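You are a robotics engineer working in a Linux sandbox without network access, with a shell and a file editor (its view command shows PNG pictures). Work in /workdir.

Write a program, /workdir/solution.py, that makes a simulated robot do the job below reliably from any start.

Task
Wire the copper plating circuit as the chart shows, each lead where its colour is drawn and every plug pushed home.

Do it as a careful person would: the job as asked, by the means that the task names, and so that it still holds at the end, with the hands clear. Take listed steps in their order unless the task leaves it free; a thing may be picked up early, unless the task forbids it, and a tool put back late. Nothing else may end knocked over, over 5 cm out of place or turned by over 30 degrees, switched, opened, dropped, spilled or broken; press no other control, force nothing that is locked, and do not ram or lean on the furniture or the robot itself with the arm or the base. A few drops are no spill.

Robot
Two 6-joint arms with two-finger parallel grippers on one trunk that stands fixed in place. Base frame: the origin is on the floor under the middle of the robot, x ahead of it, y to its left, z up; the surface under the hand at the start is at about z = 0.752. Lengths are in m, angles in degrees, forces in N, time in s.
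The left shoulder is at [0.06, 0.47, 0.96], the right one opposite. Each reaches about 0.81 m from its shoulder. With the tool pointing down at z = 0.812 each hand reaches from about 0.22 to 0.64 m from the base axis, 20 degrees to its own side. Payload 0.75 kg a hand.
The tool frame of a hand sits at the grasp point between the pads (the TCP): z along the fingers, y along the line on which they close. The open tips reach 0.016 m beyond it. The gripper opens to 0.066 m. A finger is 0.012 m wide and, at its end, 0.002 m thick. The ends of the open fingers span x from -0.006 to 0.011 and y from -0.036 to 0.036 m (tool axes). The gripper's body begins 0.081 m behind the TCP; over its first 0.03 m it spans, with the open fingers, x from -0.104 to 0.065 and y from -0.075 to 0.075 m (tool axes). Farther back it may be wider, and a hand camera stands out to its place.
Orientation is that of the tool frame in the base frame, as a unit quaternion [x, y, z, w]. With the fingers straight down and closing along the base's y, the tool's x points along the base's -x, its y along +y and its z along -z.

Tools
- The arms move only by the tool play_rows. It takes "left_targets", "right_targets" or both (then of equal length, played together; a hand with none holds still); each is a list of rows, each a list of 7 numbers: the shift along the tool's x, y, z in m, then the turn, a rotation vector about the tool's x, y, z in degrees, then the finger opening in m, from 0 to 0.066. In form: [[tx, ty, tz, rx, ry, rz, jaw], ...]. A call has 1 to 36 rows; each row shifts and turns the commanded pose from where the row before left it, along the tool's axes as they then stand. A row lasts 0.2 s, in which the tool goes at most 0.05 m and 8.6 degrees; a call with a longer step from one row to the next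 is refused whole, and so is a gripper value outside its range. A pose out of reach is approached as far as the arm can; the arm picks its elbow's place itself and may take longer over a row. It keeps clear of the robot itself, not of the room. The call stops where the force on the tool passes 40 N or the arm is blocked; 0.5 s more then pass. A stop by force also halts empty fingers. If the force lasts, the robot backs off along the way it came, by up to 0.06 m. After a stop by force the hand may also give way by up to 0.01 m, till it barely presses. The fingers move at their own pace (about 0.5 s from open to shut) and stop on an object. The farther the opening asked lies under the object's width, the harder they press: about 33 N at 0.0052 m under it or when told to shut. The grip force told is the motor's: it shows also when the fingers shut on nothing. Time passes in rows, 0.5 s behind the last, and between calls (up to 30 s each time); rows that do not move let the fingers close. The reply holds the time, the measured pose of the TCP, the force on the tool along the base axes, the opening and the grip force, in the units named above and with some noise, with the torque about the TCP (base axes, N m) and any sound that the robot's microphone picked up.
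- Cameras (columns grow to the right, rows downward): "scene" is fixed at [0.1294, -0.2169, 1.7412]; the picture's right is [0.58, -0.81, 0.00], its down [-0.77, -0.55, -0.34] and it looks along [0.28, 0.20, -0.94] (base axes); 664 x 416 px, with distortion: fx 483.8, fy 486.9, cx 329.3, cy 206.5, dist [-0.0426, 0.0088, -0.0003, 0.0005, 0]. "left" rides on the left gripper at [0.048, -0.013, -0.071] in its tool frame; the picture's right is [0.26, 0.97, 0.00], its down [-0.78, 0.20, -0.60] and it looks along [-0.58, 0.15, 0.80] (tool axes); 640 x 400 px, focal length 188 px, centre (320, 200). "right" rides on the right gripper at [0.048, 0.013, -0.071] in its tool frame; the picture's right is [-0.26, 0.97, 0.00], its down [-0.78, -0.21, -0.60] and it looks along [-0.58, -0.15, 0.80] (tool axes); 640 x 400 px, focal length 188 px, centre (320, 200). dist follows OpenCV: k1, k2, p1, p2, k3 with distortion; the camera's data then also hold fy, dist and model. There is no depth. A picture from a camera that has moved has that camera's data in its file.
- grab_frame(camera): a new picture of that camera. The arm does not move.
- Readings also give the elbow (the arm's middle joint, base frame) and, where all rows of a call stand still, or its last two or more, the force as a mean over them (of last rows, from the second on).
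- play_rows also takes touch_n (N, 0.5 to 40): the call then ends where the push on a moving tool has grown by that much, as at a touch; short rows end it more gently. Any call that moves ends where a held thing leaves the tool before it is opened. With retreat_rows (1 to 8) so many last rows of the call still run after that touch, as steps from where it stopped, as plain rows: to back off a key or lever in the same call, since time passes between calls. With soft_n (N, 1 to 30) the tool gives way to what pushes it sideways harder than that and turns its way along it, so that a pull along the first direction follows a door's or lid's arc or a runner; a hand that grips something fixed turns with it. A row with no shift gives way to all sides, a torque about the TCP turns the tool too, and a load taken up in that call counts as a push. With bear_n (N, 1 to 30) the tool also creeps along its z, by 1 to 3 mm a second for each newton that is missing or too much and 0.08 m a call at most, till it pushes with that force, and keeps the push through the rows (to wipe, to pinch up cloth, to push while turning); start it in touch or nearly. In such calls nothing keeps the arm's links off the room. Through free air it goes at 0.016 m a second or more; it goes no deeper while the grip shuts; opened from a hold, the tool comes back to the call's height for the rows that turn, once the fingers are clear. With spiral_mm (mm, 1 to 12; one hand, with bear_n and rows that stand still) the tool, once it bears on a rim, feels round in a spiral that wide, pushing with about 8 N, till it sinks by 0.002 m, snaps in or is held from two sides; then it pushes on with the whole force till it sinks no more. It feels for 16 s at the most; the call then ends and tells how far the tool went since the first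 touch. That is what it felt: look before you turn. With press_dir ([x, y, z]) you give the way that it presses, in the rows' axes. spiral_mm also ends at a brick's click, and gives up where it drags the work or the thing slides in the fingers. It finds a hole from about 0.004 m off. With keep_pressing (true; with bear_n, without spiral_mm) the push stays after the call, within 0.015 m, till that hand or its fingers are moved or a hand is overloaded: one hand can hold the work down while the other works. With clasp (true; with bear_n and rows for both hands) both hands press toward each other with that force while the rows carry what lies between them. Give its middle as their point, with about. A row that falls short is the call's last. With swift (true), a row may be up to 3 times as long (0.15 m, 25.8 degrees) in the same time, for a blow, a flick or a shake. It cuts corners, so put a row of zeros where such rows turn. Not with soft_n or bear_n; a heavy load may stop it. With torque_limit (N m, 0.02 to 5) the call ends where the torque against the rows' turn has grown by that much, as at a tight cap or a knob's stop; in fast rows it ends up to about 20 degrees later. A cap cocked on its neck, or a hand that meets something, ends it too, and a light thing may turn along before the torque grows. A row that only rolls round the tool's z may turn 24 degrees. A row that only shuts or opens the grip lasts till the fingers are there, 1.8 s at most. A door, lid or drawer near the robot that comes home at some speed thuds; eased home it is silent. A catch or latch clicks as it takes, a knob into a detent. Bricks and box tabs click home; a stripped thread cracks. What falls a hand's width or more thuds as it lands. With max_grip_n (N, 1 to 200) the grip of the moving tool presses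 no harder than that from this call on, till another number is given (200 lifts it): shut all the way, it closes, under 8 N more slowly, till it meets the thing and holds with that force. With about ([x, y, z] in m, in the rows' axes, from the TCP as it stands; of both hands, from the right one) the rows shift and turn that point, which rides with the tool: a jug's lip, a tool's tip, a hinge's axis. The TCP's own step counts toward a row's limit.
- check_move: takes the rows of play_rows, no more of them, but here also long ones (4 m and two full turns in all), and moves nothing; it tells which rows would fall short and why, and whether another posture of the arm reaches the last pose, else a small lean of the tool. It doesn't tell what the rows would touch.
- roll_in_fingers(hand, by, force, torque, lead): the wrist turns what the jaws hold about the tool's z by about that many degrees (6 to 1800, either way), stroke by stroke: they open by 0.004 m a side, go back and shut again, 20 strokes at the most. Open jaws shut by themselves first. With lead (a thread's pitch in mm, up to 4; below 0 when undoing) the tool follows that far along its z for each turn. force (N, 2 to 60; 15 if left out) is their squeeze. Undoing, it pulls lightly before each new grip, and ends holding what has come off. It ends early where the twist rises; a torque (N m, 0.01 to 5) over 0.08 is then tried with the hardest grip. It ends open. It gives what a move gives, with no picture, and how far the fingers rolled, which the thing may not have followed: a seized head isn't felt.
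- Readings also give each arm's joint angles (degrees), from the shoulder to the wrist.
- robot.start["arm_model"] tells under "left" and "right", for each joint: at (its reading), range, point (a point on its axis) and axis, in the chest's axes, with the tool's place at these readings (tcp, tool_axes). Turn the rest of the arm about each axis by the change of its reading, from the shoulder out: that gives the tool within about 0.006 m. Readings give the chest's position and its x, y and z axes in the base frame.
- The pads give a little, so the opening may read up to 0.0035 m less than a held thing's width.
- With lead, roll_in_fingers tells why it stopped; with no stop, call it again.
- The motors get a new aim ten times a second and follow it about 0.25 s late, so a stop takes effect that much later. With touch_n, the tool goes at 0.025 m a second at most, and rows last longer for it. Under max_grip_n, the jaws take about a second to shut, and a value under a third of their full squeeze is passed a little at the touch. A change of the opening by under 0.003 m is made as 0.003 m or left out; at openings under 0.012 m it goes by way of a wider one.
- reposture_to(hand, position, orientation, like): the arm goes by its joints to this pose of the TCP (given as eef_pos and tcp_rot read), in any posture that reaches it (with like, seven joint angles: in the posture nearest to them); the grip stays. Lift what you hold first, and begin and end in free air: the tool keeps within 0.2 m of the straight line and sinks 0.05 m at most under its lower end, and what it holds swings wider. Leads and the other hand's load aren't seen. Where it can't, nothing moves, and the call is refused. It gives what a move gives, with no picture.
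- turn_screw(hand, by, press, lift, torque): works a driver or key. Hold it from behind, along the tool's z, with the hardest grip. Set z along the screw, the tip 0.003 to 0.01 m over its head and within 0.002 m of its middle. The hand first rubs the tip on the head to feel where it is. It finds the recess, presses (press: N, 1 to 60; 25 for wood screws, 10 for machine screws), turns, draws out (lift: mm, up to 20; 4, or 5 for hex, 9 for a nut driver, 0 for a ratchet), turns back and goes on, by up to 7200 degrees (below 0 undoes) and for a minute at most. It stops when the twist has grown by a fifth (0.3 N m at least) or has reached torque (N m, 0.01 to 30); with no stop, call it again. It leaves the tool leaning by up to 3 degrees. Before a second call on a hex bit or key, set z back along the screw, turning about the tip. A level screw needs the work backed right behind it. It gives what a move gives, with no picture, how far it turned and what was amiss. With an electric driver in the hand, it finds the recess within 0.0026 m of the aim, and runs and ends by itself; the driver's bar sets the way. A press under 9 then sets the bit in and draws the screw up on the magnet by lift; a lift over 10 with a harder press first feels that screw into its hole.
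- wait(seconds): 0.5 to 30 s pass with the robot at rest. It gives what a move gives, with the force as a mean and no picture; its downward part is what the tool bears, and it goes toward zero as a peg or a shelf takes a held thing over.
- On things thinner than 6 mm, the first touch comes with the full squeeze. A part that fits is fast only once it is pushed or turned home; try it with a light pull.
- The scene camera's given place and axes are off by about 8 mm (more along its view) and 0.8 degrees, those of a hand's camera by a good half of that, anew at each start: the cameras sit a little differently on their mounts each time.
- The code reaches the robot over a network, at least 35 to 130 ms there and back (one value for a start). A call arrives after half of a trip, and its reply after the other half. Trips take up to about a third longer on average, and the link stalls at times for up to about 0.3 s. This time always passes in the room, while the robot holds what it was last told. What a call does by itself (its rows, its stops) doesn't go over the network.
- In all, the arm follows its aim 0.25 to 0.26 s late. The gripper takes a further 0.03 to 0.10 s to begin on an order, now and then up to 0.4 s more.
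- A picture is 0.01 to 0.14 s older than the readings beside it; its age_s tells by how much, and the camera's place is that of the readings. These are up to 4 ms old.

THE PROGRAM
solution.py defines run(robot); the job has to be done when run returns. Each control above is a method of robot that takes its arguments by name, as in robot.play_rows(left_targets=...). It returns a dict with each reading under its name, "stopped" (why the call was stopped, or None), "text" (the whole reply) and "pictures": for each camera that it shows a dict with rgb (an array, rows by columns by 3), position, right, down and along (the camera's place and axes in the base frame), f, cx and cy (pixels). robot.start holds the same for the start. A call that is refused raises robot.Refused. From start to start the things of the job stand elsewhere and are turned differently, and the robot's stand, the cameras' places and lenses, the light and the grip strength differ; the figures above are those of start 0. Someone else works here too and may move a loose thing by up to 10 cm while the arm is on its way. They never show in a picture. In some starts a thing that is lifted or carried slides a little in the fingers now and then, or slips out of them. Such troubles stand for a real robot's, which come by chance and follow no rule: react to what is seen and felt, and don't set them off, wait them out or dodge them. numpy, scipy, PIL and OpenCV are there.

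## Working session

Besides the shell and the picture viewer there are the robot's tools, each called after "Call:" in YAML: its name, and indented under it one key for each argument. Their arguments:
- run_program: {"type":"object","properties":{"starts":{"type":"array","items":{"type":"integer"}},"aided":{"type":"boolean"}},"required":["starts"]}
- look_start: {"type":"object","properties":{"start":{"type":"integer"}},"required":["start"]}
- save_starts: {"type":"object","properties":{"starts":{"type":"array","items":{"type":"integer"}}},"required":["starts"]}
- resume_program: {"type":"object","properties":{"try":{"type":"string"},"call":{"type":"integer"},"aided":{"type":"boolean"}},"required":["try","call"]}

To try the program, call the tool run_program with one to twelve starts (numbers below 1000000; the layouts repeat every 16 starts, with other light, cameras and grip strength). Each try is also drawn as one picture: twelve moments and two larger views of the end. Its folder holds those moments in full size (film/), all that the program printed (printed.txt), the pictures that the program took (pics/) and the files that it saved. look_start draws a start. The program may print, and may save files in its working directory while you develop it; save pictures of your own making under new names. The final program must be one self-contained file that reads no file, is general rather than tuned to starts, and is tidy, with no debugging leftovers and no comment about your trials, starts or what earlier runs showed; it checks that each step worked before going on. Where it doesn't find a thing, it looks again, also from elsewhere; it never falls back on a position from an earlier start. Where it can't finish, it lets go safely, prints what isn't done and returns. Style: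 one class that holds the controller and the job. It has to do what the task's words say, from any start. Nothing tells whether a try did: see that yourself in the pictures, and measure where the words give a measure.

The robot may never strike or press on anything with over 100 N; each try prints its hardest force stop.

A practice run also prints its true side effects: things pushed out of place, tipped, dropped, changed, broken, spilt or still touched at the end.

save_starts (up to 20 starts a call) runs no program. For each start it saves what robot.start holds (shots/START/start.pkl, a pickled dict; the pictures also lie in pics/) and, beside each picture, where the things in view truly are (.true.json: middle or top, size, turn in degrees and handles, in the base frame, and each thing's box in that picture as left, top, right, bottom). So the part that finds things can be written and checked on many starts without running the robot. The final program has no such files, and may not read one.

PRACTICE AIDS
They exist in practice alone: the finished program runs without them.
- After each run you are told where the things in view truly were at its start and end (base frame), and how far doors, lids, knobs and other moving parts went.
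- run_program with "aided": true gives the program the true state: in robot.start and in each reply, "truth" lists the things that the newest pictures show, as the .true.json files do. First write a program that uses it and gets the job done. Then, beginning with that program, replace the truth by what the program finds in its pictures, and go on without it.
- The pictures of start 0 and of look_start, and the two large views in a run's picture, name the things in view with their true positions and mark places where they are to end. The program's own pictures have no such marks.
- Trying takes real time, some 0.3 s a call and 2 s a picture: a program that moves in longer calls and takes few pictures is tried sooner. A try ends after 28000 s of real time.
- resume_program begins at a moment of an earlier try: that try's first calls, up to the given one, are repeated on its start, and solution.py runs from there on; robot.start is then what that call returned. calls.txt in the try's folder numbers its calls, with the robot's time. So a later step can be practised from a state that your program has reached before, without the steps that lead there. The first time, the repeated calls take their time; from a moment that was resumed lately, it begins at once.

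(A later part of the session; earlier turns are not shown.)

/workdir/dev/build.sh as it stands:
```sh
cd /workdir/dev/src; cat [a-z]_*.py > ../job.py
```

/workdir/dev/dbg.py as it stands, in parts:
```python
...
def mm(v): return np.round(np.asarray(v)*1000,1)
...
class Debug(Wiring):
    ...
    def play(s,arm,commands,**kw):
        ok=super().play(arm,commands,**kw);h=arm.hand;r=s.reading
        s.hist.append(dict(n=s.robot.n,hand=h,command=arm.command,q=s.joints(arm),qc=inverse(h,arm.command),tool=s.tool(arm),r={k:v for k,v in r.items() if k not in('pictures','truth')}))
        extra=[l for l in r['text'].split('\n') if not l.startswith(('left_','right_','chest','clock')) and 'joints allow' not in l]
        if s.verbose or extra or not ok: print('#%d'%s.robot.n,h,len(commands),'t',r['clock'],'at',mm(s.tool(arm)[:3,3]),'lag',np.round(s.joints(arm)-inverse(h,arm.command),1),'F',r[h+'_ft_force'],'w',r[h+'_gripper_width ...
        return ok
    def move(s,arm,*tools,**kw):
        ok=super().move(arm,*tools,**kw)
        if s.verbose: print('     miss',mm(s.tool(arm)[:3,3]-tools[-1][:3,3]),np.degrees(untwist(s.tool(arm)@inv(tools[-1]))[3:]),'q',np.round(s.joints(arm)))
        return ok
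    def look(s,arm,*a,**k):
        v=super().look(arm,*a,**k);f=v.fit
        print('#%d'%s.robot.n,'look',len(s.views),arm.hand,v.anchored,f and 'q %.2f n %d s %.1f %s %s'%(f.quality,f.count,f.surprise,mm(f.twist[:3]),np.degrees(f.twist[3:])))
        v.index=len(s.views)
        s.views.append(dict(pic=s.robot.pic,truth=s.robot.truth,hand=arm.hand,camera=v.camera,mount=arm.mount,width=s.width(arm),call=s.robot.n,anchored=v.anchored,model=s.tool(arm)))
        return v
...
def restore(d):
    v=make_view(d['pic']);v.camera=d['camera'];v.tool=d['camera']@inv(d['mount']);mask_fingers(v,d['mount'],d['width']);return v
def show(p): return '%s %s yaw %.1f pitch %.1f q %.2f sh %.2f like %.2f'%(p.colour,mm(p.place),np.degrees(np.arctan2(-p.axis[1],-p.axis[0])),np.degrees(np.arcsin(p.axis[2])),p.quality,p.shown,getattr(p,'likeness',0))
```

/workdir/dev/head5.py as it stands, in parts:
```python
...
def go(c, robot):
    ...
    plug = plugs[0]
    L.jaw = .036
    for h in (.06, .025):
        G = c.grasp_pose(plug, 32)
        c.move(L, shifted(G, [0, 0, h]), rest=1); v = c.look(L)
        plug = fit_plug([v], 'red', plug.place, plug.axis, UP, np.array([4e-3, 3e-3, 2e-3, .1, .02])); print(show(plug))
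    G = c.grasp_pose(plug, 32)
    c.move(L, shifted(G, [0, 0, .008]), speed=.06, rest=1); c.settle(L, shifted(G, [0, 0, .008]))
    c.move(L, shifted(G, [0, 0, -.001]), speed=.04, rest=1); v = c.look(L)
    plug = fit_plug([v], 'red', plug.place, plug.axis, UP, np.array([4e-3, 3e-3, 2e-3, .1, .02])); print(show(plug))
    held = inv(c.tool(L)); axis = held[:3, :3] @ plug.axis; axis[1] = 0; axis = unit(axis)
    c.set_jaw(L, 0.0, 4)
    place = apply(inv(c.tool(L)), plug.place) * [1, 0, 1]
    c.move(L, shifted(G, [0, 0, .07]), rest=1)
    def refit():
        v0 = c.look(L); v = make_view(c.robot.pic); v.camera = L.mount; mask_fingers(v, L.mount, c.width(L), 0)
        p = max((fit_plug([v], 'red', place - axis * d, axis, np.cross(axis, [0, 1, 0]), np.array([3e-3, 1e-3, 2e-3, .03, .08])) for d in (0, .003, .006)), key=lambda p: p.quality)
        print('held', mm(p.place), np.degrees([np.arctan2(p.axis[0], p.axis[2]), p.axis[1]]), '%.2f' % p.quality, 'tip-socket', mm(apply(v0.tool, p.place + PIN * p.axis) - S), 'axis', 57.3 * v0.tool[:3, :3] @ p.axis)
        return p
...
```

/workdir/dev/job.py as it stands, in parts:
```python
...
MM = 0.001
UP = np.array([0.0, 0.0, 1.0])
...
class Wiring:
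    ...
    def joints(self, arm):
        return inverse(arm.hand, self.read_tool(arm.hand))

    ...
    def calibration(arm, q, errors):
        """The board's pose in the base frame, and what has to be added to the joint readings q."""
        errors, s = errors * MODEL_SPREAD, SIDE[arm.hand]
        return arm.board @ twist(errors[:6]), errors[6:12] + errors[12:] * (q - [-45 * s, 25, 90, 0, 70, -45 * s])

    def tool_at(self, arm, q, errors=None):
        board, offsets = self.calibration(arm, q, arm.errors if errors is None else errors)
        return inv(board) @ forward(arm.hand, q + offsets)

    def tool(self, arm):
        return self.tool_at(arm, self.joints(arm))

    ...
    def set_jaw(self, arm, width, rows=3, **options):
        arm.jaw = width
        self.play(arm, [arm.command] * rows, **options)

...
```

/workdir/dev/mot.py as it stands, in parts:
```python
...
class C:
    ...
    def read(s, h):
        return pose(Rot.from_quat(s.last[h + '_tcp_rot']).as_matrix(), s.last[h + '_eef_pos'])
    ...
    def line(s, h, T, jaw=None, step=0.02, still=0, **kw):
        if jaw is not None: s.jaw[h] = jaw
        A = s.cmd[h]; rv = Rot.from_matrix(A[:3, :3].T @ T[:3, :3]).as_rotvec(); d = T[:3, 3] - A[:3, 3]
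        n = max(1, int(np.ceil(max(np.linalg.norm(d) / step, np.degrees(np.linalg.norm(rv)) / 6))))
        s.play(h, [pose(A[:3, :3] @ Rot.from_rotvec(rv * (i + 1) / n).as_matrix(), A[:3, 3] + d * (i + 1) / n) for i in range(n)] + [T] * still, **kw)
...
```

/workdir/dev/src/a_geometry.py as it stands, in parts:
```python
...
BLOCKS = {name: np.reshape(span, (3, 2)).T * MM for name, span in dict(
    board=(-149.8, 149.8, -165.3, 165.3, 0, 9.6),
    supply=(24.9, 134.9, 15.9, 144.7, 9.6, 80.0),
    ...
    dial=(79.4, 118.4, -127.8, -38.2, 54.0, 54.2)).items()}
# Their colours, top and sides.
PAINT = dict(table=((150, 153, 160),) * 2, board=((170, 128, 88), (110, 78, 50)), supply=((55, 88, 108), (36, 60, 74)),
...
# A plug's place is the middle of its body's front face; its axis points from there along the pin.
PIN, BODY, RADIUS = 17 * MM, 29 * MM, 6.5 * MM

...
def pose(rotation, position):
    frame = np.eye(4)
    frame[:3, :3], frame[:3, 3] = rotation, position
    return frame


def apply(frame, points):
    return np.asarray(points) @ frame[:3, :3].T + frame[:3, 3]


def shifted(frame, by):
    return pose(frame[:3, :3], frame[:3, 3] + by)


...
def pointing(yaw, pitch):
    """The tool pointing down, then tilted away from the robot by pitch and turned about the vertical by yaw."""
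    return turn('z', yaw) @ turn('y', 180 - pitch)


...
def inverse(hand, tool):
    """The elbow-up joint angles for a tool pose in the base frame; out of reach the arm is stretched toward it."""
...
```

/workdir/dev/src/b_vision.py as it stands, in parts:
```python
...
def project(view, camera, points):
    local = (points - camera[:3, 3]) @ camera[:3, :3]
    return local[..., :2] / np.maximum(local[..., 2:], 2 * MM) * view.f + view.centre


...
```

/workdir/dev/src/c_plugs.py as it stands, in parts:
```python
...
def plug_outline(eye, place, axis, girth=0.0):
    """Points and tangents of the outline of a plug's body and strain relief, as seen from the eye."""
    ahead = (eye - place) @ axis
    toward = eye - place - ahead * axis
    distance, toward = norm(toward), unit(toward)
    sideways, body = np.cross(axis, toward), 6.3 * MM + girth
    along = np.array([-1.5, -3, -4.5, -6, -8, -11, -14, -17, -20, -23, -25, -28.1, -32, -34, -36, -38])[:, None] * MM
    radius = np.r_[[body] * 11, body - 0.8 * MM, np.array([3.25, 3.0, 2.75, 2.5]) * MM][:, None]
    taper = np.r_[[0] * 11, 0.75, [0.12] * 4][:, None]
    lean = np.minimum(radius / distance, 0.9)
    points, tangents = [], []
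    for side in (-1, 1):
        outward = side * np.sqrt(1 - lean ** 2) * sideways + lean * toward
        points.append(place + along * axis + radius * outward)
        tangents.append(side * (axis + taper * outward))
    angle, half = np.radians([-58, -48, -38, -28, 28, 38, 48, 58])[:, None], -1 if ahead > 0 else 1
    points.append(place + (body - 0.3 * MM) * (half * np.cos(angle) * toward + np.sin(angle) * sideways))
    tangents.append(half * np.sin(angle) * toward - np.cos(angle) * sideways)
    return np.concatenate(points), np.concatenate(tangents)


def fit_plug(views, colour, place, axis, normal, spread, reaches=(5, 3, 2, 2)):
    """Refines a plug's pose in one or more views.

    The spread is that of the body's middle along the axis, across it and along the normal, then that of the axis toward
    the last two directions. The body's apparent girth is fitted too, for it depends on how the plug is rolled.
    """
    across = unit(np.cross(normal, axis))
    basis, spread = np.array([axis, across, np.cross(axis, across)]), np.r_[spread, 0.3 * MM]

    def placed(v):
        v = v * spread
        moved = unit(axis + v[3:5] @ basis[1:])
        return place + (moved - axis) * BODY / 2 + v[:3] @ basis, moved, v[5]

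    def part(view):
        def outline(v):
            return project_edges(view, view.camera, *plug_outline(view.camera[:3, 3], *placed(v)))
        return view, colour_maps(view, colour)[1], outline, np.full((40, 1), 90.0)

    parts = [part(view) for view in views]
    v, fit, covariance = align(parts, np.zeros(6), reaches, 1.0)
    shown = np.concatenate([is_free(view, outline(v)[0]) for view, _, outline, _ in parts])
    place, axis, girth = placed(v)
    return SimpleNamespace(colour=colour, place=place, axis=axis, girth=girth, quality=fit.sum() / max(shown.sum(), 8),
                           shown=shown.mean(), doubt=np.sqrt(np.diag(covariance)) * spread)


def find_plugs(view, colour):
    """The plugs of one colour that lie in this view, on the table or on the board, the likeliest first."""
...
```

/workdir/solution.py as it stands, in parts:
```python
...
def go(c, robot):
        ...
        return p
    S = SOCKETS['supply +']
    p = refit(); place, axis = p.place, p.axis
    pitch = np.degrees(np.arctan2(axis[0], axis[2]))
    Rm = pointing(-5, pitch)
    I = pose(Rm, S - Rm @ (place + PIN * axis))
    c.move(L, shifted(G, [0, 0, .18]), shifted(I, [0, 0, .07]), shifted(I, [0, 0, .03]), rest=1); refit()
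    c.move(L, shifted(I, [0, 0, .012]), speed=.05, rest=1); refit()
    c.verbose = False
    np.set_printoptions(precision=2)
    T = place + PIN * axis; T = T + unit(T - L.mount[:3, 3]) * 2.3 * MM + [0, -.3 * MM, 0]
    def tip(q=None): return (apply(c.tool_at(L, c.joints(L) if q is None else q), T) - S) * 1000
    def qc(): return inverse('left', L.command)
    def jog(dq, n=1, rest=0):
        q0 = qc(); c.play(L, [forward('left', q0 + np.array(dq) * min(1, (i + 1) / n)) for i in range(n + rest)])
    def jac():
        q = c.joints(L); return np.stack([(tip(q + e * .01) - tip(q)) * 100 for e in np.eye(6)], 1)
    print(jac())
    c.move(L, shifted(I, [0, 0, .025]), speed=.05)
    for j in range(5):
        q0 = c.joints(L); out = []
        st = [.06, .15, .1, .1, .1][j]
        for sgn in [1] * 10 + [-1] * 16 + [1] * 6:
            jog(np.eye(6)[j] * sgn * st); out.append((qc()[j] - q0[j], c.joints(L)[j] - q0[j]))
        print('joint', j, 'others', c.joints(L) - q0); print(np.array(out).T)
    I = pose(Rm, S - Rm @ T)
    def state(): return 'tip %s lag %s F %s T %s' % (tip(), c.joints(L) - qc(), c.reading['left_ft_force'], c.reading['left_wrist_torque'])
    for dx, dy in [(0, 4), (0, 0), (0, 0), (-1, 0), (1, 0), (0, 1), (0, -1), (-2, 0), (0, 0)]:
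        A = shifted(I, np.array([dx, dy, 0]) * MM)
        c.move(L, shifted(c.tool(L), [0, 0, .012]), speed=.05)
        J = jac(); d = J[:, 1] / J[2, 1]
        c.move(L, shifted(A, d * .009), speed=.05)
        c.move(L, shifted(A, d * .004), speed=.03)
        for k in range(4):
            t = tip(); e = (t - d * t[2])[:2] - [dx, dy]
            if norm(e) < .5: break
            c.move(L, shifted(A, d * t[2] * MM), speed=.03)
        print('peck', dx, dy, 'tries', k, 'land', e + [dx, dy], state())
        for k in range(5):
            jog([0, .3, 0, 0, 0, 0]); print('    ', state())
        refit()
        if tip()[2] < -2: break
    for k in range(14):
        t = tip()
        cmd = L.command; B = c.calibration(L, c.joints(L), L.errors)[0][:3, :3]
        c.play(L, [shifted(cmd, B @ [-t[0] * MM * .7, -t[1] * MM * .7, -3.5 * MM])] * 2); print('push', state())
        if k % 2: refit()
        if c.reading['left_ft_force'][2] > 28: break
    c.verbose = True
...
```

View /workdir/view/a.png

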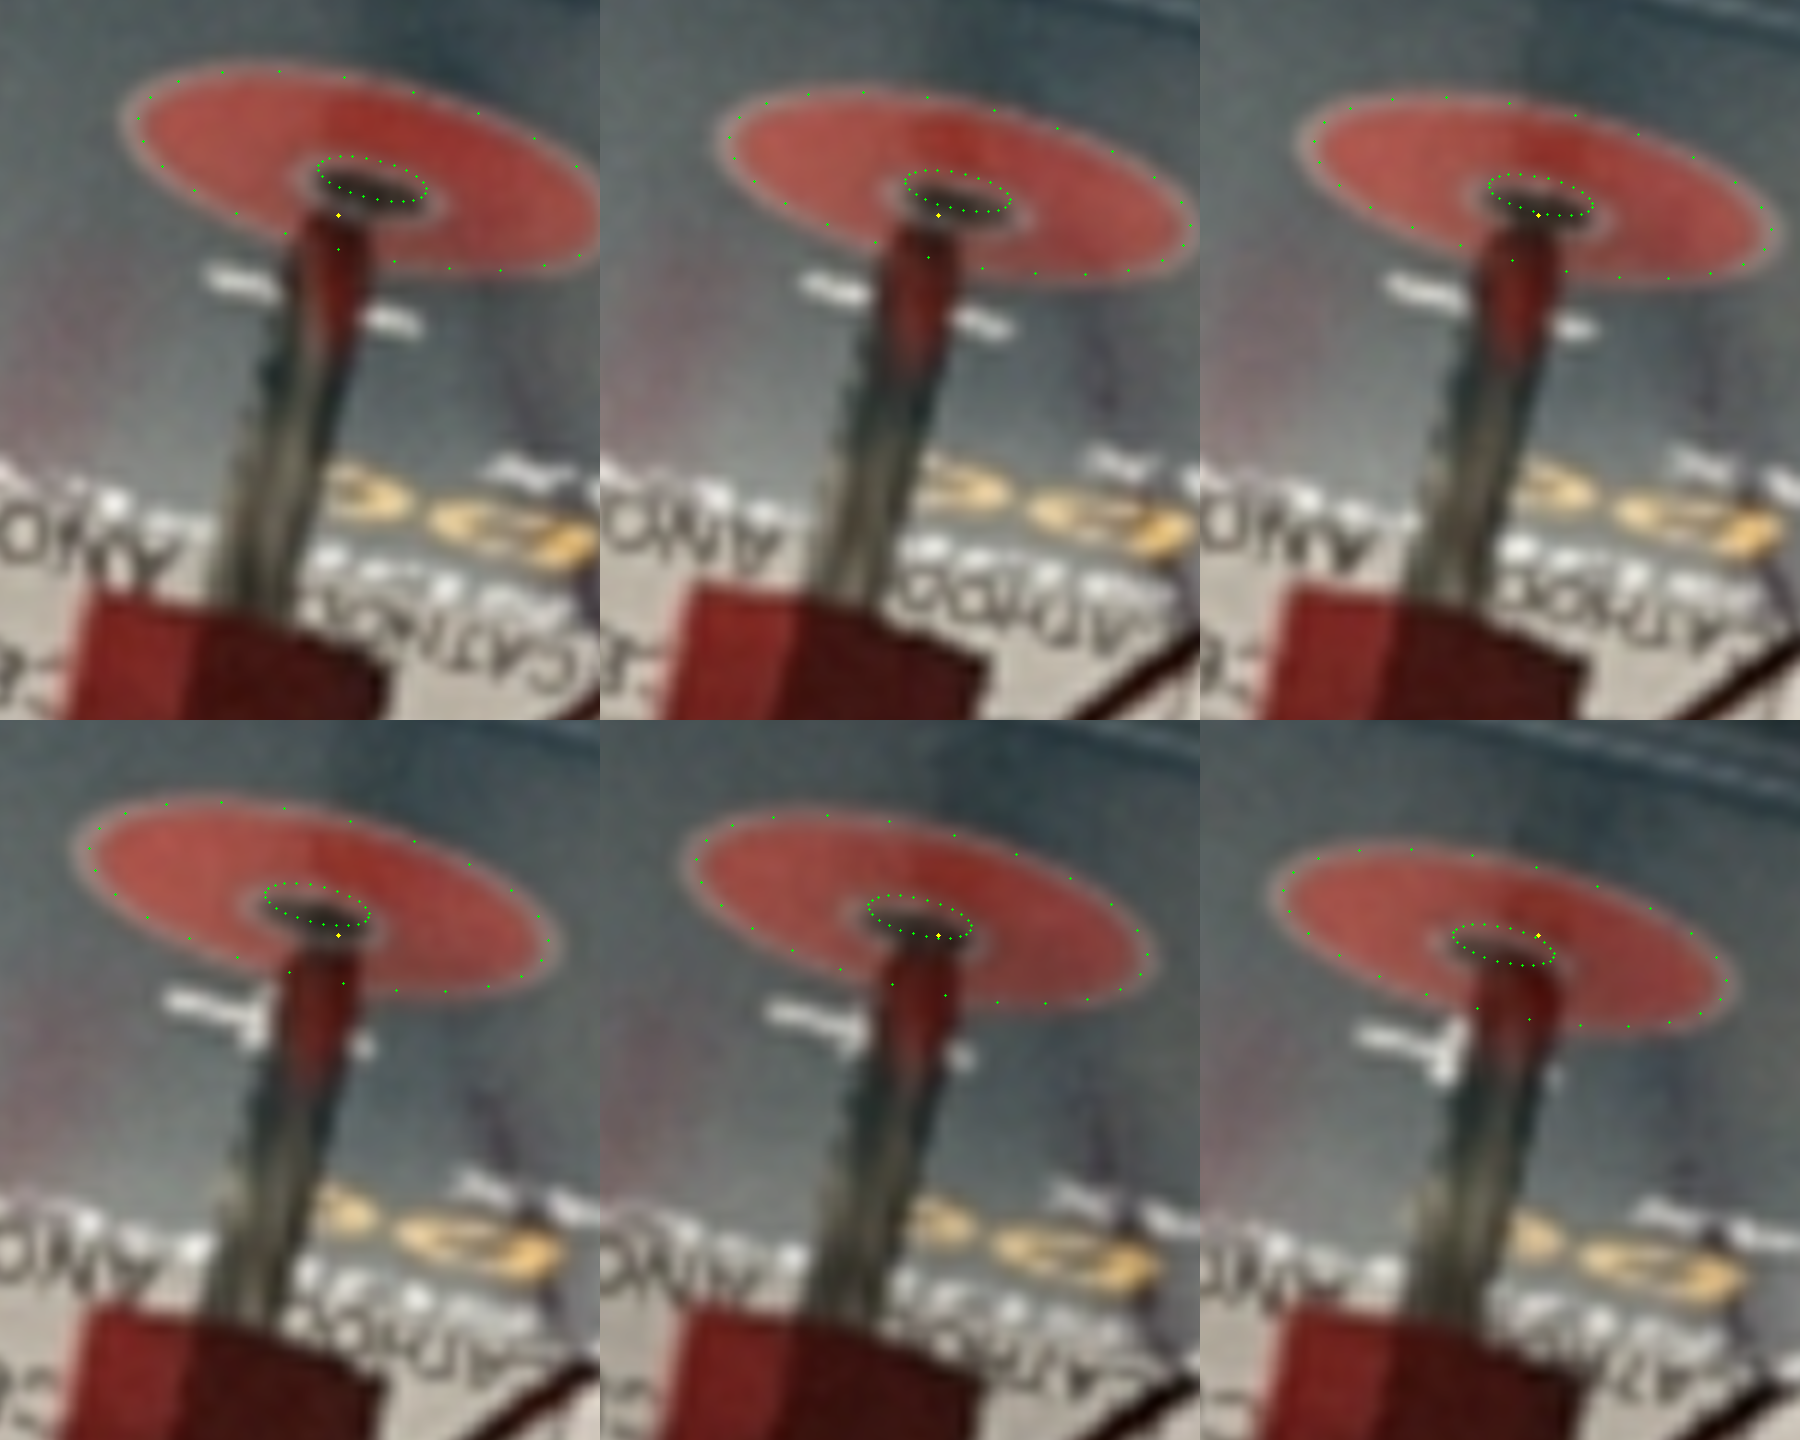

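```bash
cd /workdir; cat > dev/t11.py <<'E'
import sys,pickle; sys.path.insert(0,'/workdir/dev')
from dbg import *
np.set_printoptions(precision=2)
for run in ('005','006','007'):
    V=pickle.load(open(f'runs/{run}_start5/views.pkl','rb'))
    print(run)
    for i,d in enumerate(V):
        T=d['camera']@inv(d['mount'])
        print(i,d['anchored'],mm(T[:3,3]),mm(apply(T,np.array([17.4,-.3,17.5])*MM)),[(t['centre'],t['tilt'],t['yaw'],t['foot_top_z']) for t in d['truth'] if t['name']=='red banana plug'][:1])
V=pickle.load(open(f'runs/007_start5/views.pkl','rb'))
for c in ('red','blue'):
  for p in find_plugs(restore(V[2]),c)[:2]:
    for idx in ([1,2],[2,3],[1,2,3],[2,3,4,5],[2,6],[5]):
        q=fit_plug([restore(V[i]) for i in idx],c,p.place,p.axis,UP,np.array([4e-3,3e-3,8e-3,.1,.02]),(7,5,3,2,2));print(idx,show(q),mm(q.doubt),mm(q.girth))
E
python3 dev/t11.py | cut -c1-200
```

```text
005
0 True [ -1.2  47.  200.9] [ -3.3  46.8 176.3] [([0.335, 0.242, 0.747], 90, -83.0, [0.74, 0.753])]
1 True [-50.9 121.3 197.3] [-66.9 121.  178.6] [([0.335, 0.242, 0.747], 90, -83.0, [0.74, 0.753])]
2 True [-62.3 240.  168.7] [-84.7 239.6 158.4] [([0.335, 0.242, 0.747], 90, -83.0, [0.74, 0.753])]
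3 True [-64.9 200.3  75.2] [-88.3 194.9  69.7] [([0.335, 0.242, 0.747], 90, -83.0, [0.74, 0.753])]
4 False [-65.4 202.5  37.8] [-88.8 197.2  32.2] [([0.335, 0.242, 0.747], 90, -83.0, [0.74, 0.753])]
5 False [-63.4 201.1  14.2] [-86.8 195.8   8.4] [([0.335, 0.242, 0.747], 90, -83.0, [0.74, 0.753])]
6 False [-61.5 199.9  13.8] [-84.9 194.6   7.9] [([0.335, 0.242, 0.747], 90, -83.0, [0.74, 0.753])]
7 True [-65.7 203.4  82.6] [-89.1 198.   77.1] [([0.335, 0.242, 0.747], 90, -83.0, [0.74, 0.753])]
8 True [ 41.5  49.2 155.4] [ 47.4  48.4 131.5] [([0.333, 0.25, 0.747], 90, -112.0, [0.737, 0.756])]
9 True [ 41.6  50.4 135.4] [ 47.5  49.6 111.4] [([0.333, 0.249, 0.747], 90, -113.0, [0.737, 0.756])]
10 True [ 40.5  49.5 128.3] [ 46.2  48.7 104.3] [([0.333, 0.249, 0.747], 90, -114.0, [0.737, 0.756])]
11 True [ 53.4  46.1 121.1] [60.1 44.1 97.4] [([0.333, 0.249, 0.747], 90, -115.0, [0.737, 0.756])]
12 True [ 53.5  46.  121.2] [60.2 44.  97.5] [([0.338, 0.258, 0.747], 90, 63.0, [0.737, 0.756])]
13 True [ 25.   56.  108.7] [31.4 54.1 85. ] [([0.338, 0.258, 0.747], 90, 63.0, [0.737, 0.756])]
14 True [-25.1 125.  181. ] [-39.4 124.8 160.9] [([0.338, 0.258, 0.747], 90, 63.0, [0.737, 0.756])]
006
0 True [ -1.2  47.  199.5] [ -3.3  46.9 174.9] [([0.335, 0.242, 0.747], 90, -83.0, [0.74, 0.753])]
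1 True [-51.3 121.4 197.9] [-67.3 121.2 179.1] [([0.335, 0.242, 0.747], 90, -83.0, [0.74, 0.753])]
2 True [-62.6 240.1 167.6] [-85.  239.8 157.3] [([0.335, 0.242, 0.747], 90, -83.0, [0.74, 0.753])]
3 True [-73.2 241.5  73.6] [-96.9 237.9  68. ] [([0.335, 0.242, 0.747], 90, -83.0, [0.74, 0.753])]
4 False [-70.7 242.8  38.5] [-94.5 239.6  32.8] [([0.335, 0.242, 0.747], 90, -83.0, [0.74, 0.753])]
5 False [-71.8 242.6  13.9] [-95.6 239.4   8.2] [([0.335, 0.242, 0.747], 90, -83.0, [0.74, 0.753])]
6 True [-71.3 243.9  84.1] [-95.2 240.8  78.5] [([0.334, 0.242, 0.818], 91, -82.0, [0.811, 0.825])]
7 True [ 42.1  51.9 151.6] [ 48.   51.1 127.7] [([0.472, 0.051, 0.881], 1, -97.0, [0.852, 0.91])]
8 True [ 41.3  52.8 132.5] [ 47.2  52.  108.6] [([0.471, 0.052, 0.862], 1, -97.0, [0.834, 0.891])]
9 True [ 42.6  51.7 122.1] [48.8 50.7 98.3] [([0.472, 0.051, 0.852], 4, -96.0, [0.823, 0.881])]
10 True [ 42.9  51.7 122. ] [49.1 50.6 98.2] [([0.472, 0.051, 0.852], 5, -96.0, [0.823, 0.881])]
11 True [ 46.   50.4 121.5] [52.3 49.1 97.7] [([0.475, 0.05, 0.852], 8, -96.0, [0.823, 0.881])]
12 True [ 47.2  49.4 121.1] [53.7 48.1 97.3] [([0.476, 0.049, 0.852], 9, -97.0, [0.823, 0.881])]
13 True [ 47.   49.2 121. ] [53.6 47.7 97.3] [([0.476, 0.049, 0.852], 9, -97.0, [0.823, 0.881])]
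14 True [ 47.4  49.1 120.7] [54.2 47.5 97. ] [([0.476, 0.048, 0.852], 10, -97.0, [0.823, 0.881])]
15 True [ 50.5  48.8 119. ] [57.4 47.1 95.3] [([0.479, 0.048, 0.851], 16, -97.0, [0.822, 0.881])]
16 True [ 51.8  48.8 116.5] [58.7 47.  92.9] [([0.48, 0.048, 0.851], 22, -95.0, [0.822, 0.88])]
17 True [ 53.4  48.8 110.2] [60.5 46.9 86.7] [([0.484, 0.048, 0.849], 32, -95.0, [0.821, 0.877])]
18 True [ 53.5  48.5 110.1] [60.6 46.8 86.5] [([0.484, 0.048, 0.849], 32, -95.0, [0.821, 0.877])]
19 True [ 53.5  48.6 110.1] [60.6 46.8 86.5] [([0.473, 0.043, 0.831], 90, 27.0, [0.824, 0.838])]
20 True [ 16.4  54.5 133.5] [ 23.3  53.2 109.8] [([0.473, 0.043, 0.831], 90, 28.0, [0.824, 0.838])]
21 True [-31.1 120.4 220.8] [-45.2 120.1 200.6] [([0.473, 0.043, 0.831], 90, 28.0, [0.824, 0.838])]
007
0 True [ -1.4  46.4 201.3] [ -3.5  46.2 176.7] [([0.335, 0.242, 0.747], 90, -83.0, [0.74, 0.753])]
1 True [-51.  120.8 196.7] [-67.  120.7 177.9] [([0.335, 0.242, 0.747], 90, -83.0, [0.74, 0.753])]
2 True [-62.4 240.4 170. ] [-84.8 240.  159.6] [([0.335, 0.242, 0.747], 90, -83.0, [0.74, 0.753])]
3 True [-72.2 241.6  72.9] [-96.  237.9  67.3] [([0.335, 0.242, 0.747], 90, -83.0, [0.74, 0.753])]
4 False [-69.4 241.1  39.2] [-93.1 237.9  33.3] [([0.335, 0.242, 0.747], 90, -83.0, [0.74, 0.753])]
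5 False [-70.7 241.1  13.9] [-94.6 237.9   8.3] [([0.335, 0.242, 0.747], 90, -83.0, [0.74, 0.753])]
6 True [-70.2 242.2  82.4] [-94.  239.   76.9] [([0.335, 0.241, 0.816], 90, -84.0, [0.809, 0.823])]
7 True [ 41.5  52.4 151.6] [ 47.8  51.5 127.8] [([0.472, 0.052, 0.881], 1, -96.0, [0.852, 0.91])]
8 True [ 42.1  52.6 133.8] [ 48.4  51.7 109.9] [([0.472, 0.052, 0.864], 1, -96.0, [0.835, 0.892])]
9 True [ 38.6  55.6 122.5] [44.7 54.7 98.6] [([0.469, 0.055, 0.852], 0, -96.0, [0.824, 0.881])]
10 True [ 39.6  51.2 122.4] [46.  50.6 98.5] [([0.47, 0.051, 0.853], 1, -96.0, [0.824, 0.881])]
11 True [ 39.9  51.5 122.3] [46.2 50.7 98.5] [([0.47, 0.051, 0.852], 1, -96.0, [0.824, 0.881])]
12 True [ 38.8  51.8 122.3] [45.2 51.3 98.5] [([0.469, 0.052, 0.853], 1, -96.0, [0.824, 0.881])]
13 True [ 39.6  53.1 122.4] [45.8 52.4 98.5] [([0.47, 0.053, 0.853], 2, -95.0, [0.824, 0.881])]
14 True [ 38.5  53.1 122.5] [44.5 52.3 98.6] [([0.468, 0.053, 0.853], 2, -95.0, [0.824, 0.881])]
15 True [ 38.8  49.8 122.3] [45.  49.1 98.5] [([0.469, 0.049, 0.853], 2, -96.0, [0.824, 0.881])]
16 True [ 36.7  53.1 121.8] [42.7 52.4 97.9] [([0.467, 0.053, 0.852], 3, -95.0, [0.823, 0.881])]
17 True [ 39.   51.  122.4] [45.1 50.2 98.5] [([0.469, 0.051, 0.853], 2, -95.0, [0.824, 0.881])]
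18 True [ 39.4  50.8 122.3] [45.7 49.8 98.4] [([0.469, 0.05, 0.853], 2, -96.0, [0.824, 0.881])]
19 True [ 39.5  51.  122. ] [46.2 49.8 98.3] [([0.47, 0.05, 0.853], 2, -96.0, [0.824, 0.881])]
20 True [ 39.5  51.1 121.8] [46.4 49.7 98.2] [([0.47, 0.05, 0.853], 2, -96.0, [0.824, 0.881])]
21 True [ 39.1  51.7 121.6] [46.4 50.1 98. ] [([0.469, 0.051, 0.853], 2, -96.0, [0.824, 0.881])]
22 True [ 38.4  52.4 121.2] [45.8 50.5 97.7] [([0.469, 0.051, 0.853], 2, -96.0, [0.824, 0.881])]
23 True [ 34.9  53.1 118. ] [42.4 51.  94.6] [([0.466, 0.052, 0.852], 7, -97.0, [0.823, 0.882])]
24 True [ 36.1  53.1 117.2] [43.7 50.8 93.8] [([0.467, 0.052, 0.852], 5, -96.0, [0.823, 0.882])]
25 True [ 36.6  53.1 117.3] [44.1 50.7 93.9] [([0.468, 0.052, 0.853], 4, -96.0, [0.823, 0.882])]
26 True [ 37.5  57.1 108.7] [44.7 55.  85.2] [([0.464, 0.057, 0.831], 90, 20.0, [0.824, 0.838])]
27 True [  2.6  64.5 133. ] [  9.6  62.8 109.4] [([0.463, 0.057, 0.831], 90, 21.0, [0.824, 0.838])]
28 True [-28.9 121.2 220.3] [-43.2 120.9 200.1] [([0.463, 0.057, 0.831], 90, 21.0, [0.824, 0.838])]
[1, 2] red [-95.2 241.1   3.6] yaw 7.2 pitch -0.1 q 0.74 sh 1.00 like 0.00 [ 0.5  0.4  1.2 23.9 19.4  0.2] 0.2
[2, 3] red [-95.4 240.7   3.6] yaw 7.1 pitch -0.0 q 0.65 sh 1.00 like 0.00 [ 0.4  0.5  4.1 20.7 19.9  0.2] 0.0
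[1, 2, 3] red [-95.2 240.3   4.8] yaw 7.1 pitch -0.1 q 0.70 sh 1.00 like 0.00 [ 0.3  0.3  1.  16.7 19.2  0.2] 0.2
[2, 3, 4, 5] red [-94.9 240.5   7.5] yaw 6.8 pitch -0.0 q 0.68 sh 1.00 like 0.00 [ 0.3  0.3  1.7  9.5 19.6  0.2] 0.2
[2, 6] red [-95.4 240.8   8.1] yaw 7.6 pitch -0.0 q 0.47 sh 0.81 like 0.00 [ 0.6  0.5  6.6 29.4 20.   0.3] 0.0
[5] red [-94.9 240.5   7.7] yaw 6.9 pitch 0.0 q 0.70 sh 1.00 like 0.00 [ 0.4  0.4  2.4 14.  19.9  0.2] 0.1
[1, 2] red [-88.6 197.2   4. ] yaw 12.3 pitch -0.1 q 0.73 sh 1.00 like 0.00 [ 0.5  0.3  1.1 22.1 19.5  0.2] 0.2
[2, 3] red [-88.6 197.5   9.2] yaw 13.0 pitch -0.0 q 0.73 sh 0.71 like 0.00 [ 0.5  0.7  4.3 24.7 19.9  0.2] 0.1
[1, 2, 3] red [-88.8 196.8   4.8] yaw 12.6 pitch -0.0 q 0.71 sh 0.81 like 0.00 [ 0.3  0.3  1.  20.5 19.3  0.2] 0.2
[2, 3, 4, 5] red [-88.9 197.5   5.9] yaw 12.4 pitch -0.1 q 0.67 sh 0.64 like 0.00 [ 0.3  0.4  1.9 21.3 19.8  0.2] 0.2
[2, 6] red [-88.5 197.5   9.7] yaw 13.0 pitch -0.1 q 0.71 sh 0.86 like 0.00 [ 0.5  0.6  4.1 22.7 19.9  0.2] 0.1
[5] red [-88.7 198.3   8.3] yaw 12.2 pitch -0.0 q 0.73 sh 0.55 like 0.00 [ 0.8  1.1  4.  35.7 19.9  0.3] 0.1
[1, 2] blue [-103.4  297.5    4.2] yaw 9.9 pitch -0.0 q 0.69 sh 1.00 like 0.00 [ 0.5  0.7  1.2 25.7 19.4  0.2] -0.0
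[2, 3] blue [-103.6  296.9    5.6] yaw 10.5 pitch -0.0 q 0.62 sh 0.69 like 0.00 [ 0.5  1.5  4.9 30.9 19.9  0.3] -0.0
[1, 2, 3] blue [-103.6  297.3    4.3] yaw 10.0 pitch -0.0 q 0.64 sh 0.79 like 0.00 [ 0.4  0.7  1.2 25.5 19.4  0.2] -0.0
[2, 3, 4, 5] blue [-104.   297.6    2.4] yaw 10.6 pitch 0.0 q 0.57 sh 0.67 like 0.00 [ 0.3  0.6  1.1 24.1 19.3  0.2] 0.0
[2, 6] blue [-103.9  297.6    0.7] yaw 11.6 pitch -0.1 q 0.59 sh 0.79 like 0.00 [ 0.5  1.3  3.8 34.6 19.9  0.3] -0.0
[5] blue [-103.1  295.1    5.3] yaw 10.4 pitch -0.0 q 0.66 sh 0.68 like 0.00 [ 0.5  2.3  3.  34.3 19.7  0.2] 0.2
[1, 2] blue [-120.8  348.4    3.9] yaw -7.5 pitch -0.1 q 0.70 sh 1.00 like 0.00 [ 0.4  0.9  1.3 29.4 19.5  0.2] 0.1
[2, 3] blue [-121.3  349.9   -0. ] yaw -7.3 pitch -0.1 q 0.56 sh 0.94 like 0.00 [ 0.7  1.2  1.9 31.4 19.7  0.3] -0.0
[1, 2, 3] blue [-120.8  348.5    3.8] yaw -7.5 pitch -0.1 q 0.52 sh 0.96 like 0.00 [ 0.4  0.9  1.3 29.1 19.5  0.2] 0.1
[2, 3, 4, 5] blue [-120.1  346.5    3.8] yaw -7.3 pitch 0.0 q 0.52 sh 0.96 like 0.00 [ 0.4  0.8  0.8 23.9 18.9  0.1] 0.3
[2, 6] blue [-121.3  350.    -0.9] yaw -7.3 pitch -0.1 q 0.51 sh 1.00 like 0.00 [ 0.8  1.4  2.2 30.4 19.8  0.3] -0.1
[5] blue [-119.6  345.3    4.8] yaw -7.8 pitch -0.0 q 0.69 sh 1.00 like 0.00 [ 1.   2.   1.7 27.7 19.3  0.2] 0.2
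```

```bash
cd /workdir; cat > dev/t12.py <<'E'
import sys,pickle; sys.path.insert(0,'/workdir/dev')
from dbg import *
np.set_printoptions(precision=2)
ims=[]
for run,i,pl,yaw in (('005',5,(-88.6,197.3),12.3),('006',5,(-95.3,240.8),7),('007',5,(-95.3,240.8),7),('007',4,(-95.3,240.8),7),('007',3,(-95.3,240.8),7)):
    V=pickle.load(open(f'runs/{run}_start5/views.pkl','rb'));v=restore(V[i])
    a=-np.array([np.cos(np.radians(yaw)),np.sin(np.radians(yaw)),0])
    p=fit_plug([v],'red',np.r_[pl,2.5]*MM,a,UP,np.array([4e-3,3e-3,1e-5,.1,.001]));print(show(p),mm(p.girth),mm(v.camera[:3,3]-p.place))
    k=20;s,t=np.meshgrid(np.arange(-50*k,25*k)/k,np.arange(-9*k,9*k)/k)
    P=p.place+s[...,None]*MM*p.axis+t[...,None]*MM*np.cross(UP,p.axis)
    im=cv2.remap(V[i]['pic']['rgb'],project(v,v.camera,P).astype(np.float32),None,cv2.INTER_CUBIC)
    for x in range(0,75): cv2.line(im,(x*k,0),(x*k,30 if x%5==0 else 12),(0,255,0),1)
    for y in range(0,18): cv2.line(im,(35*k,y*k),(35*k+8,y*k),(0,255,0),1);cv2.line(im,(58*k,y*k),(58*k+8,y*k),(0,255,0),1)
    for x in range(0,75,10): cv2.putText(im,str(x-50),(x*k+3,45),0,.5,(0,255,0),1)
    ims.append(im)
cv2.imwrite('view/a.png',np.vstack(ims)[:,:,::-1])
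E
python3 dev/t12.py | cut -c1-200
```

```text
red [-89.1 197.3   2.5] yaw 13.0 pitch -0.0 q 0.45 sh 1.00 like 0.00 0.1 [ 19.8 -11.7  99.2]
red [-96.2 241.    2.5] yaw 7.9 pitch -0.0 q 0.49 sh 1.00 like 0.00 0.1 [ 17.5 -13.3  98.9]
red [-95.9 240.7   2.5] yaw 7.5 pitch -0.0 q 0.47 sh 1.00 like 0.00 0.1 [ 18.5 -14.2  99.1]
red [-95.6 240.8   2.5] yaw 6.9 pitch -0.0 q 0.57 sh 1.00 like 0.00 0.2 [ 18.8 -14.5 124.2]
red [-95.4 240.4   2.5] yaw 7.2 pitch -0.0 q 0.71 sh 1.00 like 0.00 0.2 [ 17.  -13.4 158. ]
```

View /workdir/view/a.png

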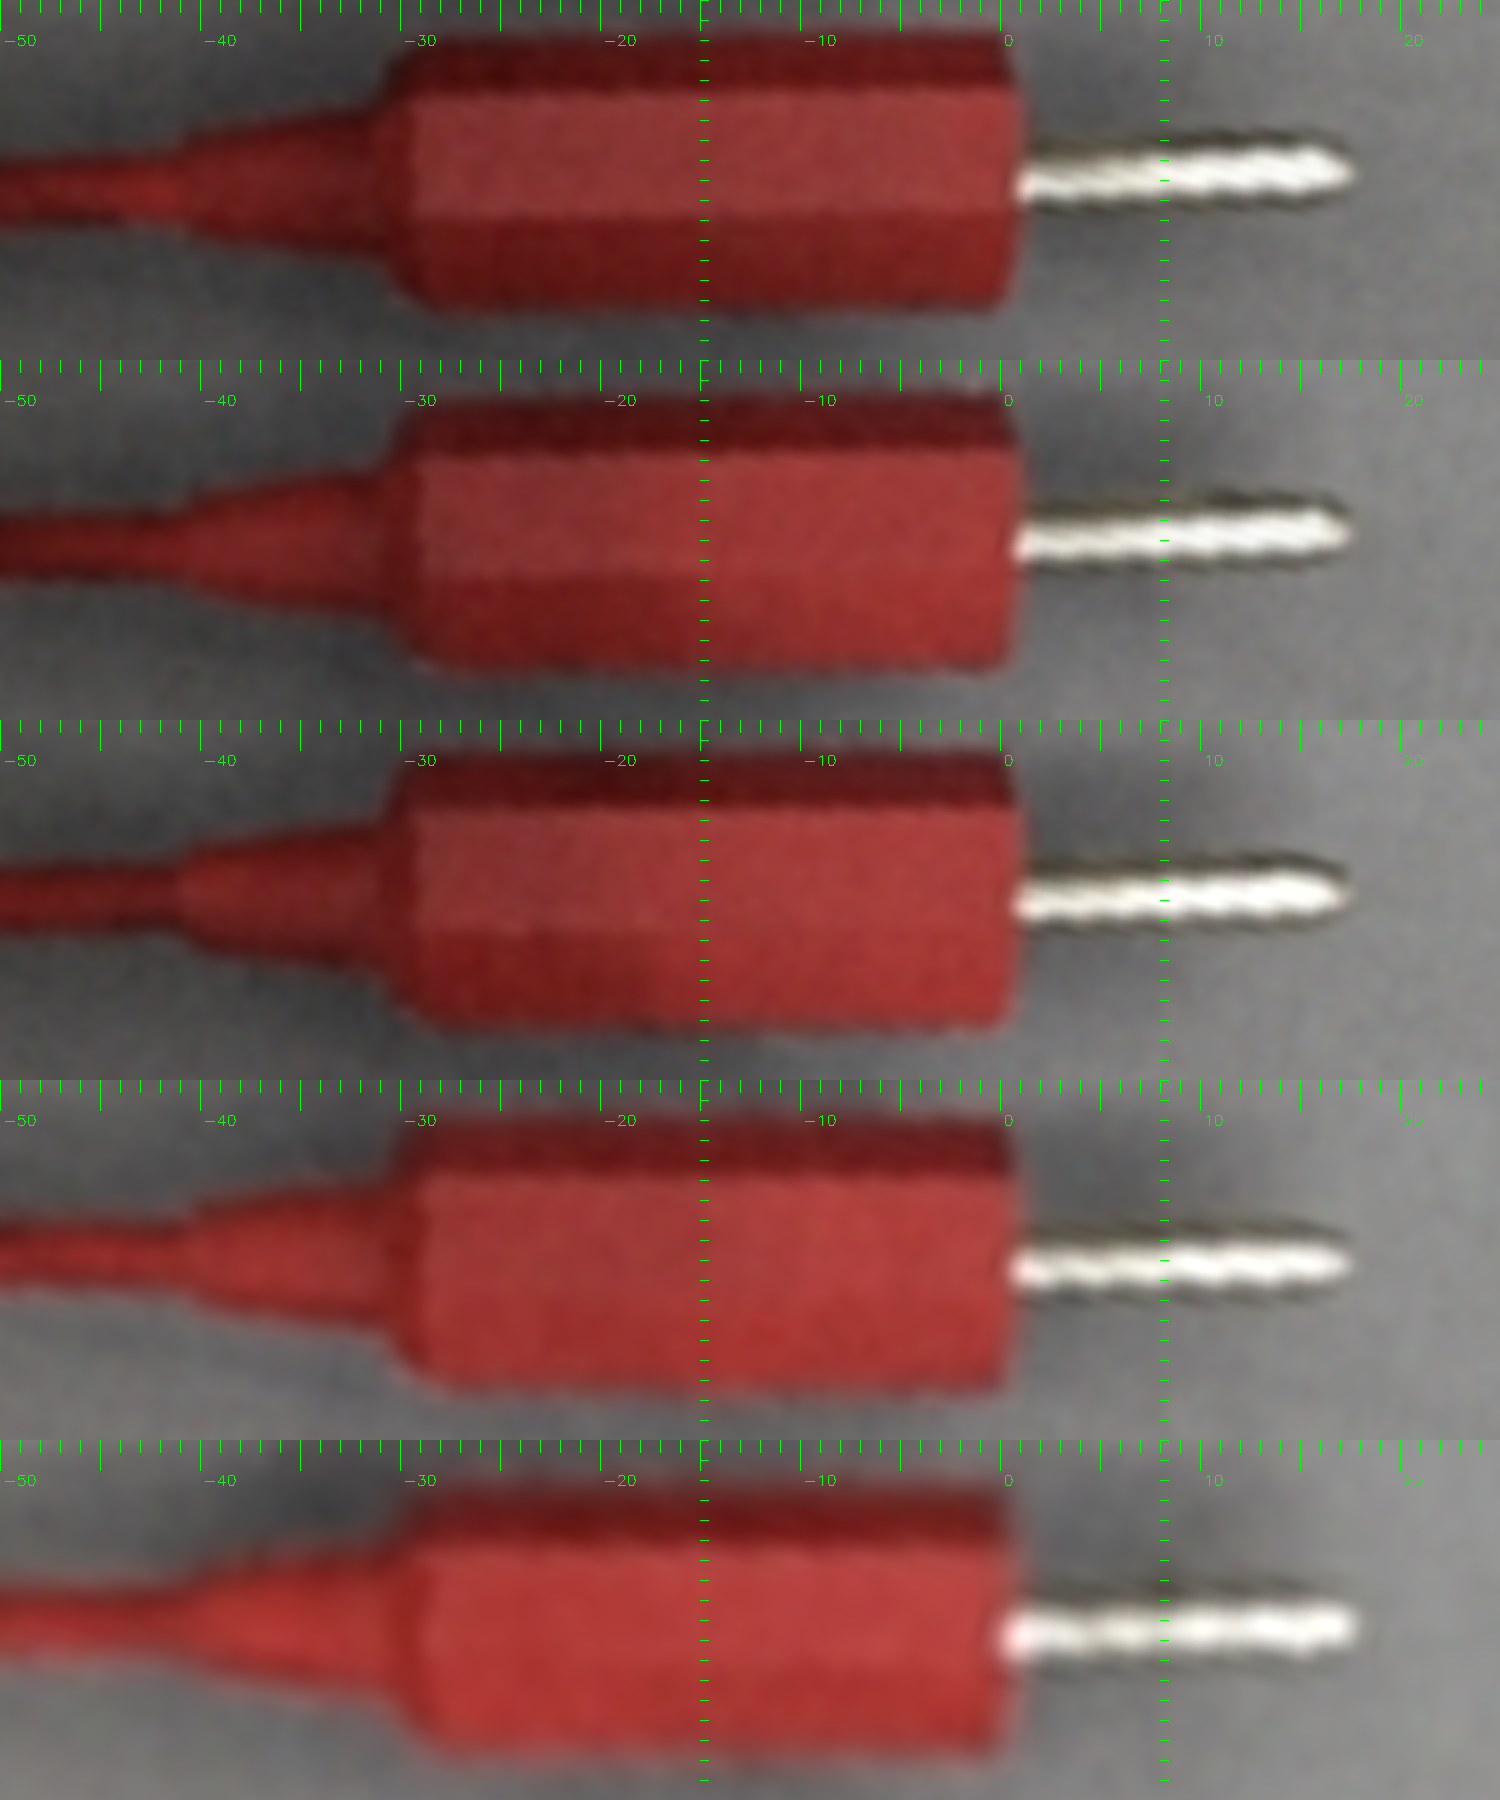

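```bash
cd /workdir; python3 - <<'E'
p='dev/src/a_geometry.py';s=open(p).read()
a=s.index("    board=(-149.8");b=s.index("# Their colours")
s=s[:a]+'''    board=(-149.8, 149.8, -165.3, 165.3, 4.0, 13.6),
    supply=(24.9, 134.9, 15.9, 144.7, 13.6, 84.0),
    ammeter=(25.3, 134.6, -140.0, -25.4, 13.6, 58.0),
    lid=(-114.9, -39.2, 22.0, 138.3, 55.5, 76.9),
    tank=(-111.9, -42.2, 25.0, 135.3, 13.6, 55.5),
    load=(-114.4, -39.7, -140.6, -25.2, 13.6, 49.0),
    dial=(79.4, 118.4, -127.8, -38.2, 58.0, 58.2)).items()}
'''+s[b:]
s=s.replace(", 80.0)",", 84.0)").replace(", 54.0)",", 58.0)").replace(", 72.9)",", 76.9)").replace(", 45.0)",", 49.0)")
s=s.replace("17 * MM, 29 * MM, 6.5 * MM","17 * MM, 30 * MM, 6.5 * MM")
open(p,'w').write(s)
p='dev/src/c_plugs.py';s=open(p).read()
s=s.replace("6.3 * MM + girth","6.55 * MM + girth").replace("-23, -25, -28.1, -32, -34, -36, -38]","-23, -26, -29.0, -32.5, -34.5, -36.5, -38.5]").replace("[3.25, 3.0, 2.75, 2.5]","[3.5, 3.2, 2.9, 2.6]").replace("body - 0.8 * MM","body - 0.9 * MM").replace("np.r_[spread, 0.3 * MM]","np.r_[spread, 0.4 * MM]")
open(p,'w').write(s)
s=open('dev/head5.py').read()
s=s.replace("shifted(G, [0, 0, -.001]), speed=.04","shifted(G, [0, 0, .0005]), speed=.04")
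open('dev/head5.py','w').write(s)
open('solution.py','w').write(s+'''    c.verbose = False
    np.set_printoptions(precision=1)
    T = place + PIN * axis
    def tip(q=None): return (apply(c.tool_at(L, c.joints(L) if q is None else q), T) - S) * 1000
    def qc(): return inverse('left', L.command)
    def state(): return 'tip %s lag %s F %s T %s %s' % (tip(), c.joints(L) - qc(), c.reading['left_ft_force'], c.reading['left_wrist_torque'], c.reading['stopped'] or '')
    def truth(): print('      truth', [(t['centre'], t['tilt'], t['foot_top_z'][0]) for t in c.robot.truth if t['name'] == 'red banana plug' and t['centre'][2] > .79])
    for dx, dy in [(0, 5), (0, 0), (-1.5, 0), (-3, 0), (-4.5, 0), (1.5, 0), (-1.5, 1.5), (-1.5, 3), (-1.5, -1.5), (-1.5, -3), (0, 0), (-1, 0), (-2, 0), (-1, 1)]:
        A = shifted(I, np.array([dx, dy, 0]) * MM)
        c.move(L, shifted(c.tool(L), [0, 0, .012 - min(tip()[2], 0) * MM]), speed=.05)
        c.move(L, shifted(A, [0, 0, .009]), speed=.05)
        c.move(L, shifted(A, [0, 0, .003]), speed=.03)
        print('peck', dx, dy, state())
        for z in (-3, -7):
            c.move(L, shifted(A, [-.0002 * abs(z), .0001 * abs(z), z * MM]), speed=.02); print('    ', state())
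        refit(); truth()
        if tip()[2] < -2 and (dx, dy) in [(-1, 0), (-2, 0), (-1, 1)]: break
    aim = tip()
    for k in range(16):
        t = tip() - aim
        cmd = L.command; B = c.calibration(L, c.joints(L), L.errors)[0][:3, :3]
        c.play(L, [shifted(cmd, B @ [-t[0] * MM * .7, -t[1] * MM * .7, -3.5 * MM])] * 2); print('push', state())
        if k % 2: refit(); truth()
        if c.reading['left_ft_force'][2] > 28: break
    c.verbose = True
    c.move(L, c.tool(L), rest=1); refit()
    c.set_jaw(L, .036, 4); c.look(L)
    T = c.tool(L)
    c.move(L, shifted(T, -T[:3, 2] * .04 + [0, 0, .01]), rest=1); c.look(L)
    c.move(L, pose(pointing(0, 10), [-.03, .12, .22]), rest=1); c.look(L)
    c.move(L, pose(pointing(0, 0), [-.1, .36, .28]))
    robot.grab_frame(camera='scene')
''')
E
sh dev/build.sh; sed -n 17,42p dev/src/a_geometry.py
```

```text
BLOCKS = {name: np.reshape(span, (3, 2)).T * MM for name, span in dict(
    board=(-149.8, 149.8, -165.3, 165.3, 4.0, 13.6),
    supply=(24.9, 134.9, 15.9, 144.7, 13.6, 84.0),
    ammeter=(25.3, 134.6, -140.0, -25.4, 13.6, 58.0),
    lid=(-114.9, -39.2, 22.0, 138.3, 55.5, 76.9),
    tank=(-111.9, -42.2, 25.0, 135.3, 13.6, 55.5),
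    load=(-114.4, -39.7, -140.6, -25.2, 13.6, 49.0),
    dial=(79.4, 118.4, -127.8, -38.2, 58.0, 58.2)).items()}
# Their colours, top and sides.
PAINT = dict(table=((150, 153, 160),) * 2, board=((170, 128, 88), (110, 78, 50)), supply=((55, 88, 108), (36, 60, 74)),
             ammeter=((52, 52, 58), (28, 27, 29)), lid=((230, 233, 235), (160, 160, 160)), tank=((85, 100, 88),) * 2,
             load=((45, 112, 78), (26, 70, 46)), dial=((232, 235, 235),) * 2)
COLOURS = dict(red=(205, 55, 55), yellow=(225, 200, 60), blue=(60, 100, 210), black=(42, 42, 46))
SOCKETS = {name: np.array(place) * MM for name, place in {
    'supply -': (47.4, 110.2, 84.0), 'supply +': (47.4, 51.7, 84.0),
    'ammeter +': (47.4, -53.8, 58.0), 'ammeter -': (47.4, -111.9, 58.0),
    'cathode': (-92.8, 110.2, 76.9), 'anode': (-92.8, 51.7, 76.9),
    'load out': (-92.8, -53.8, 49.0), 'load in': (-92.8, -111.9, 49.0)}.items()}
SOCKET_COLOURS = dict(zip(SOCKETS, ('black', 'red', 'red', 'black', 'black', 'red', 'blue', 'yellow')))
SOCKET_RADIUS = 9.6 * MM
CHART = dict(red=('ammeter +', 'supply +'), yellow=('ammeter -', 'load in'),
             black=('supply -', 'cathode'), blue=('load out', 'anode'))

# A plug's place is the middle of its body's front face; its axis points from there along the pin.
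PIN, BODY, RADIUS = 17 * MM, 30 * MM, 6.5 * MM
```

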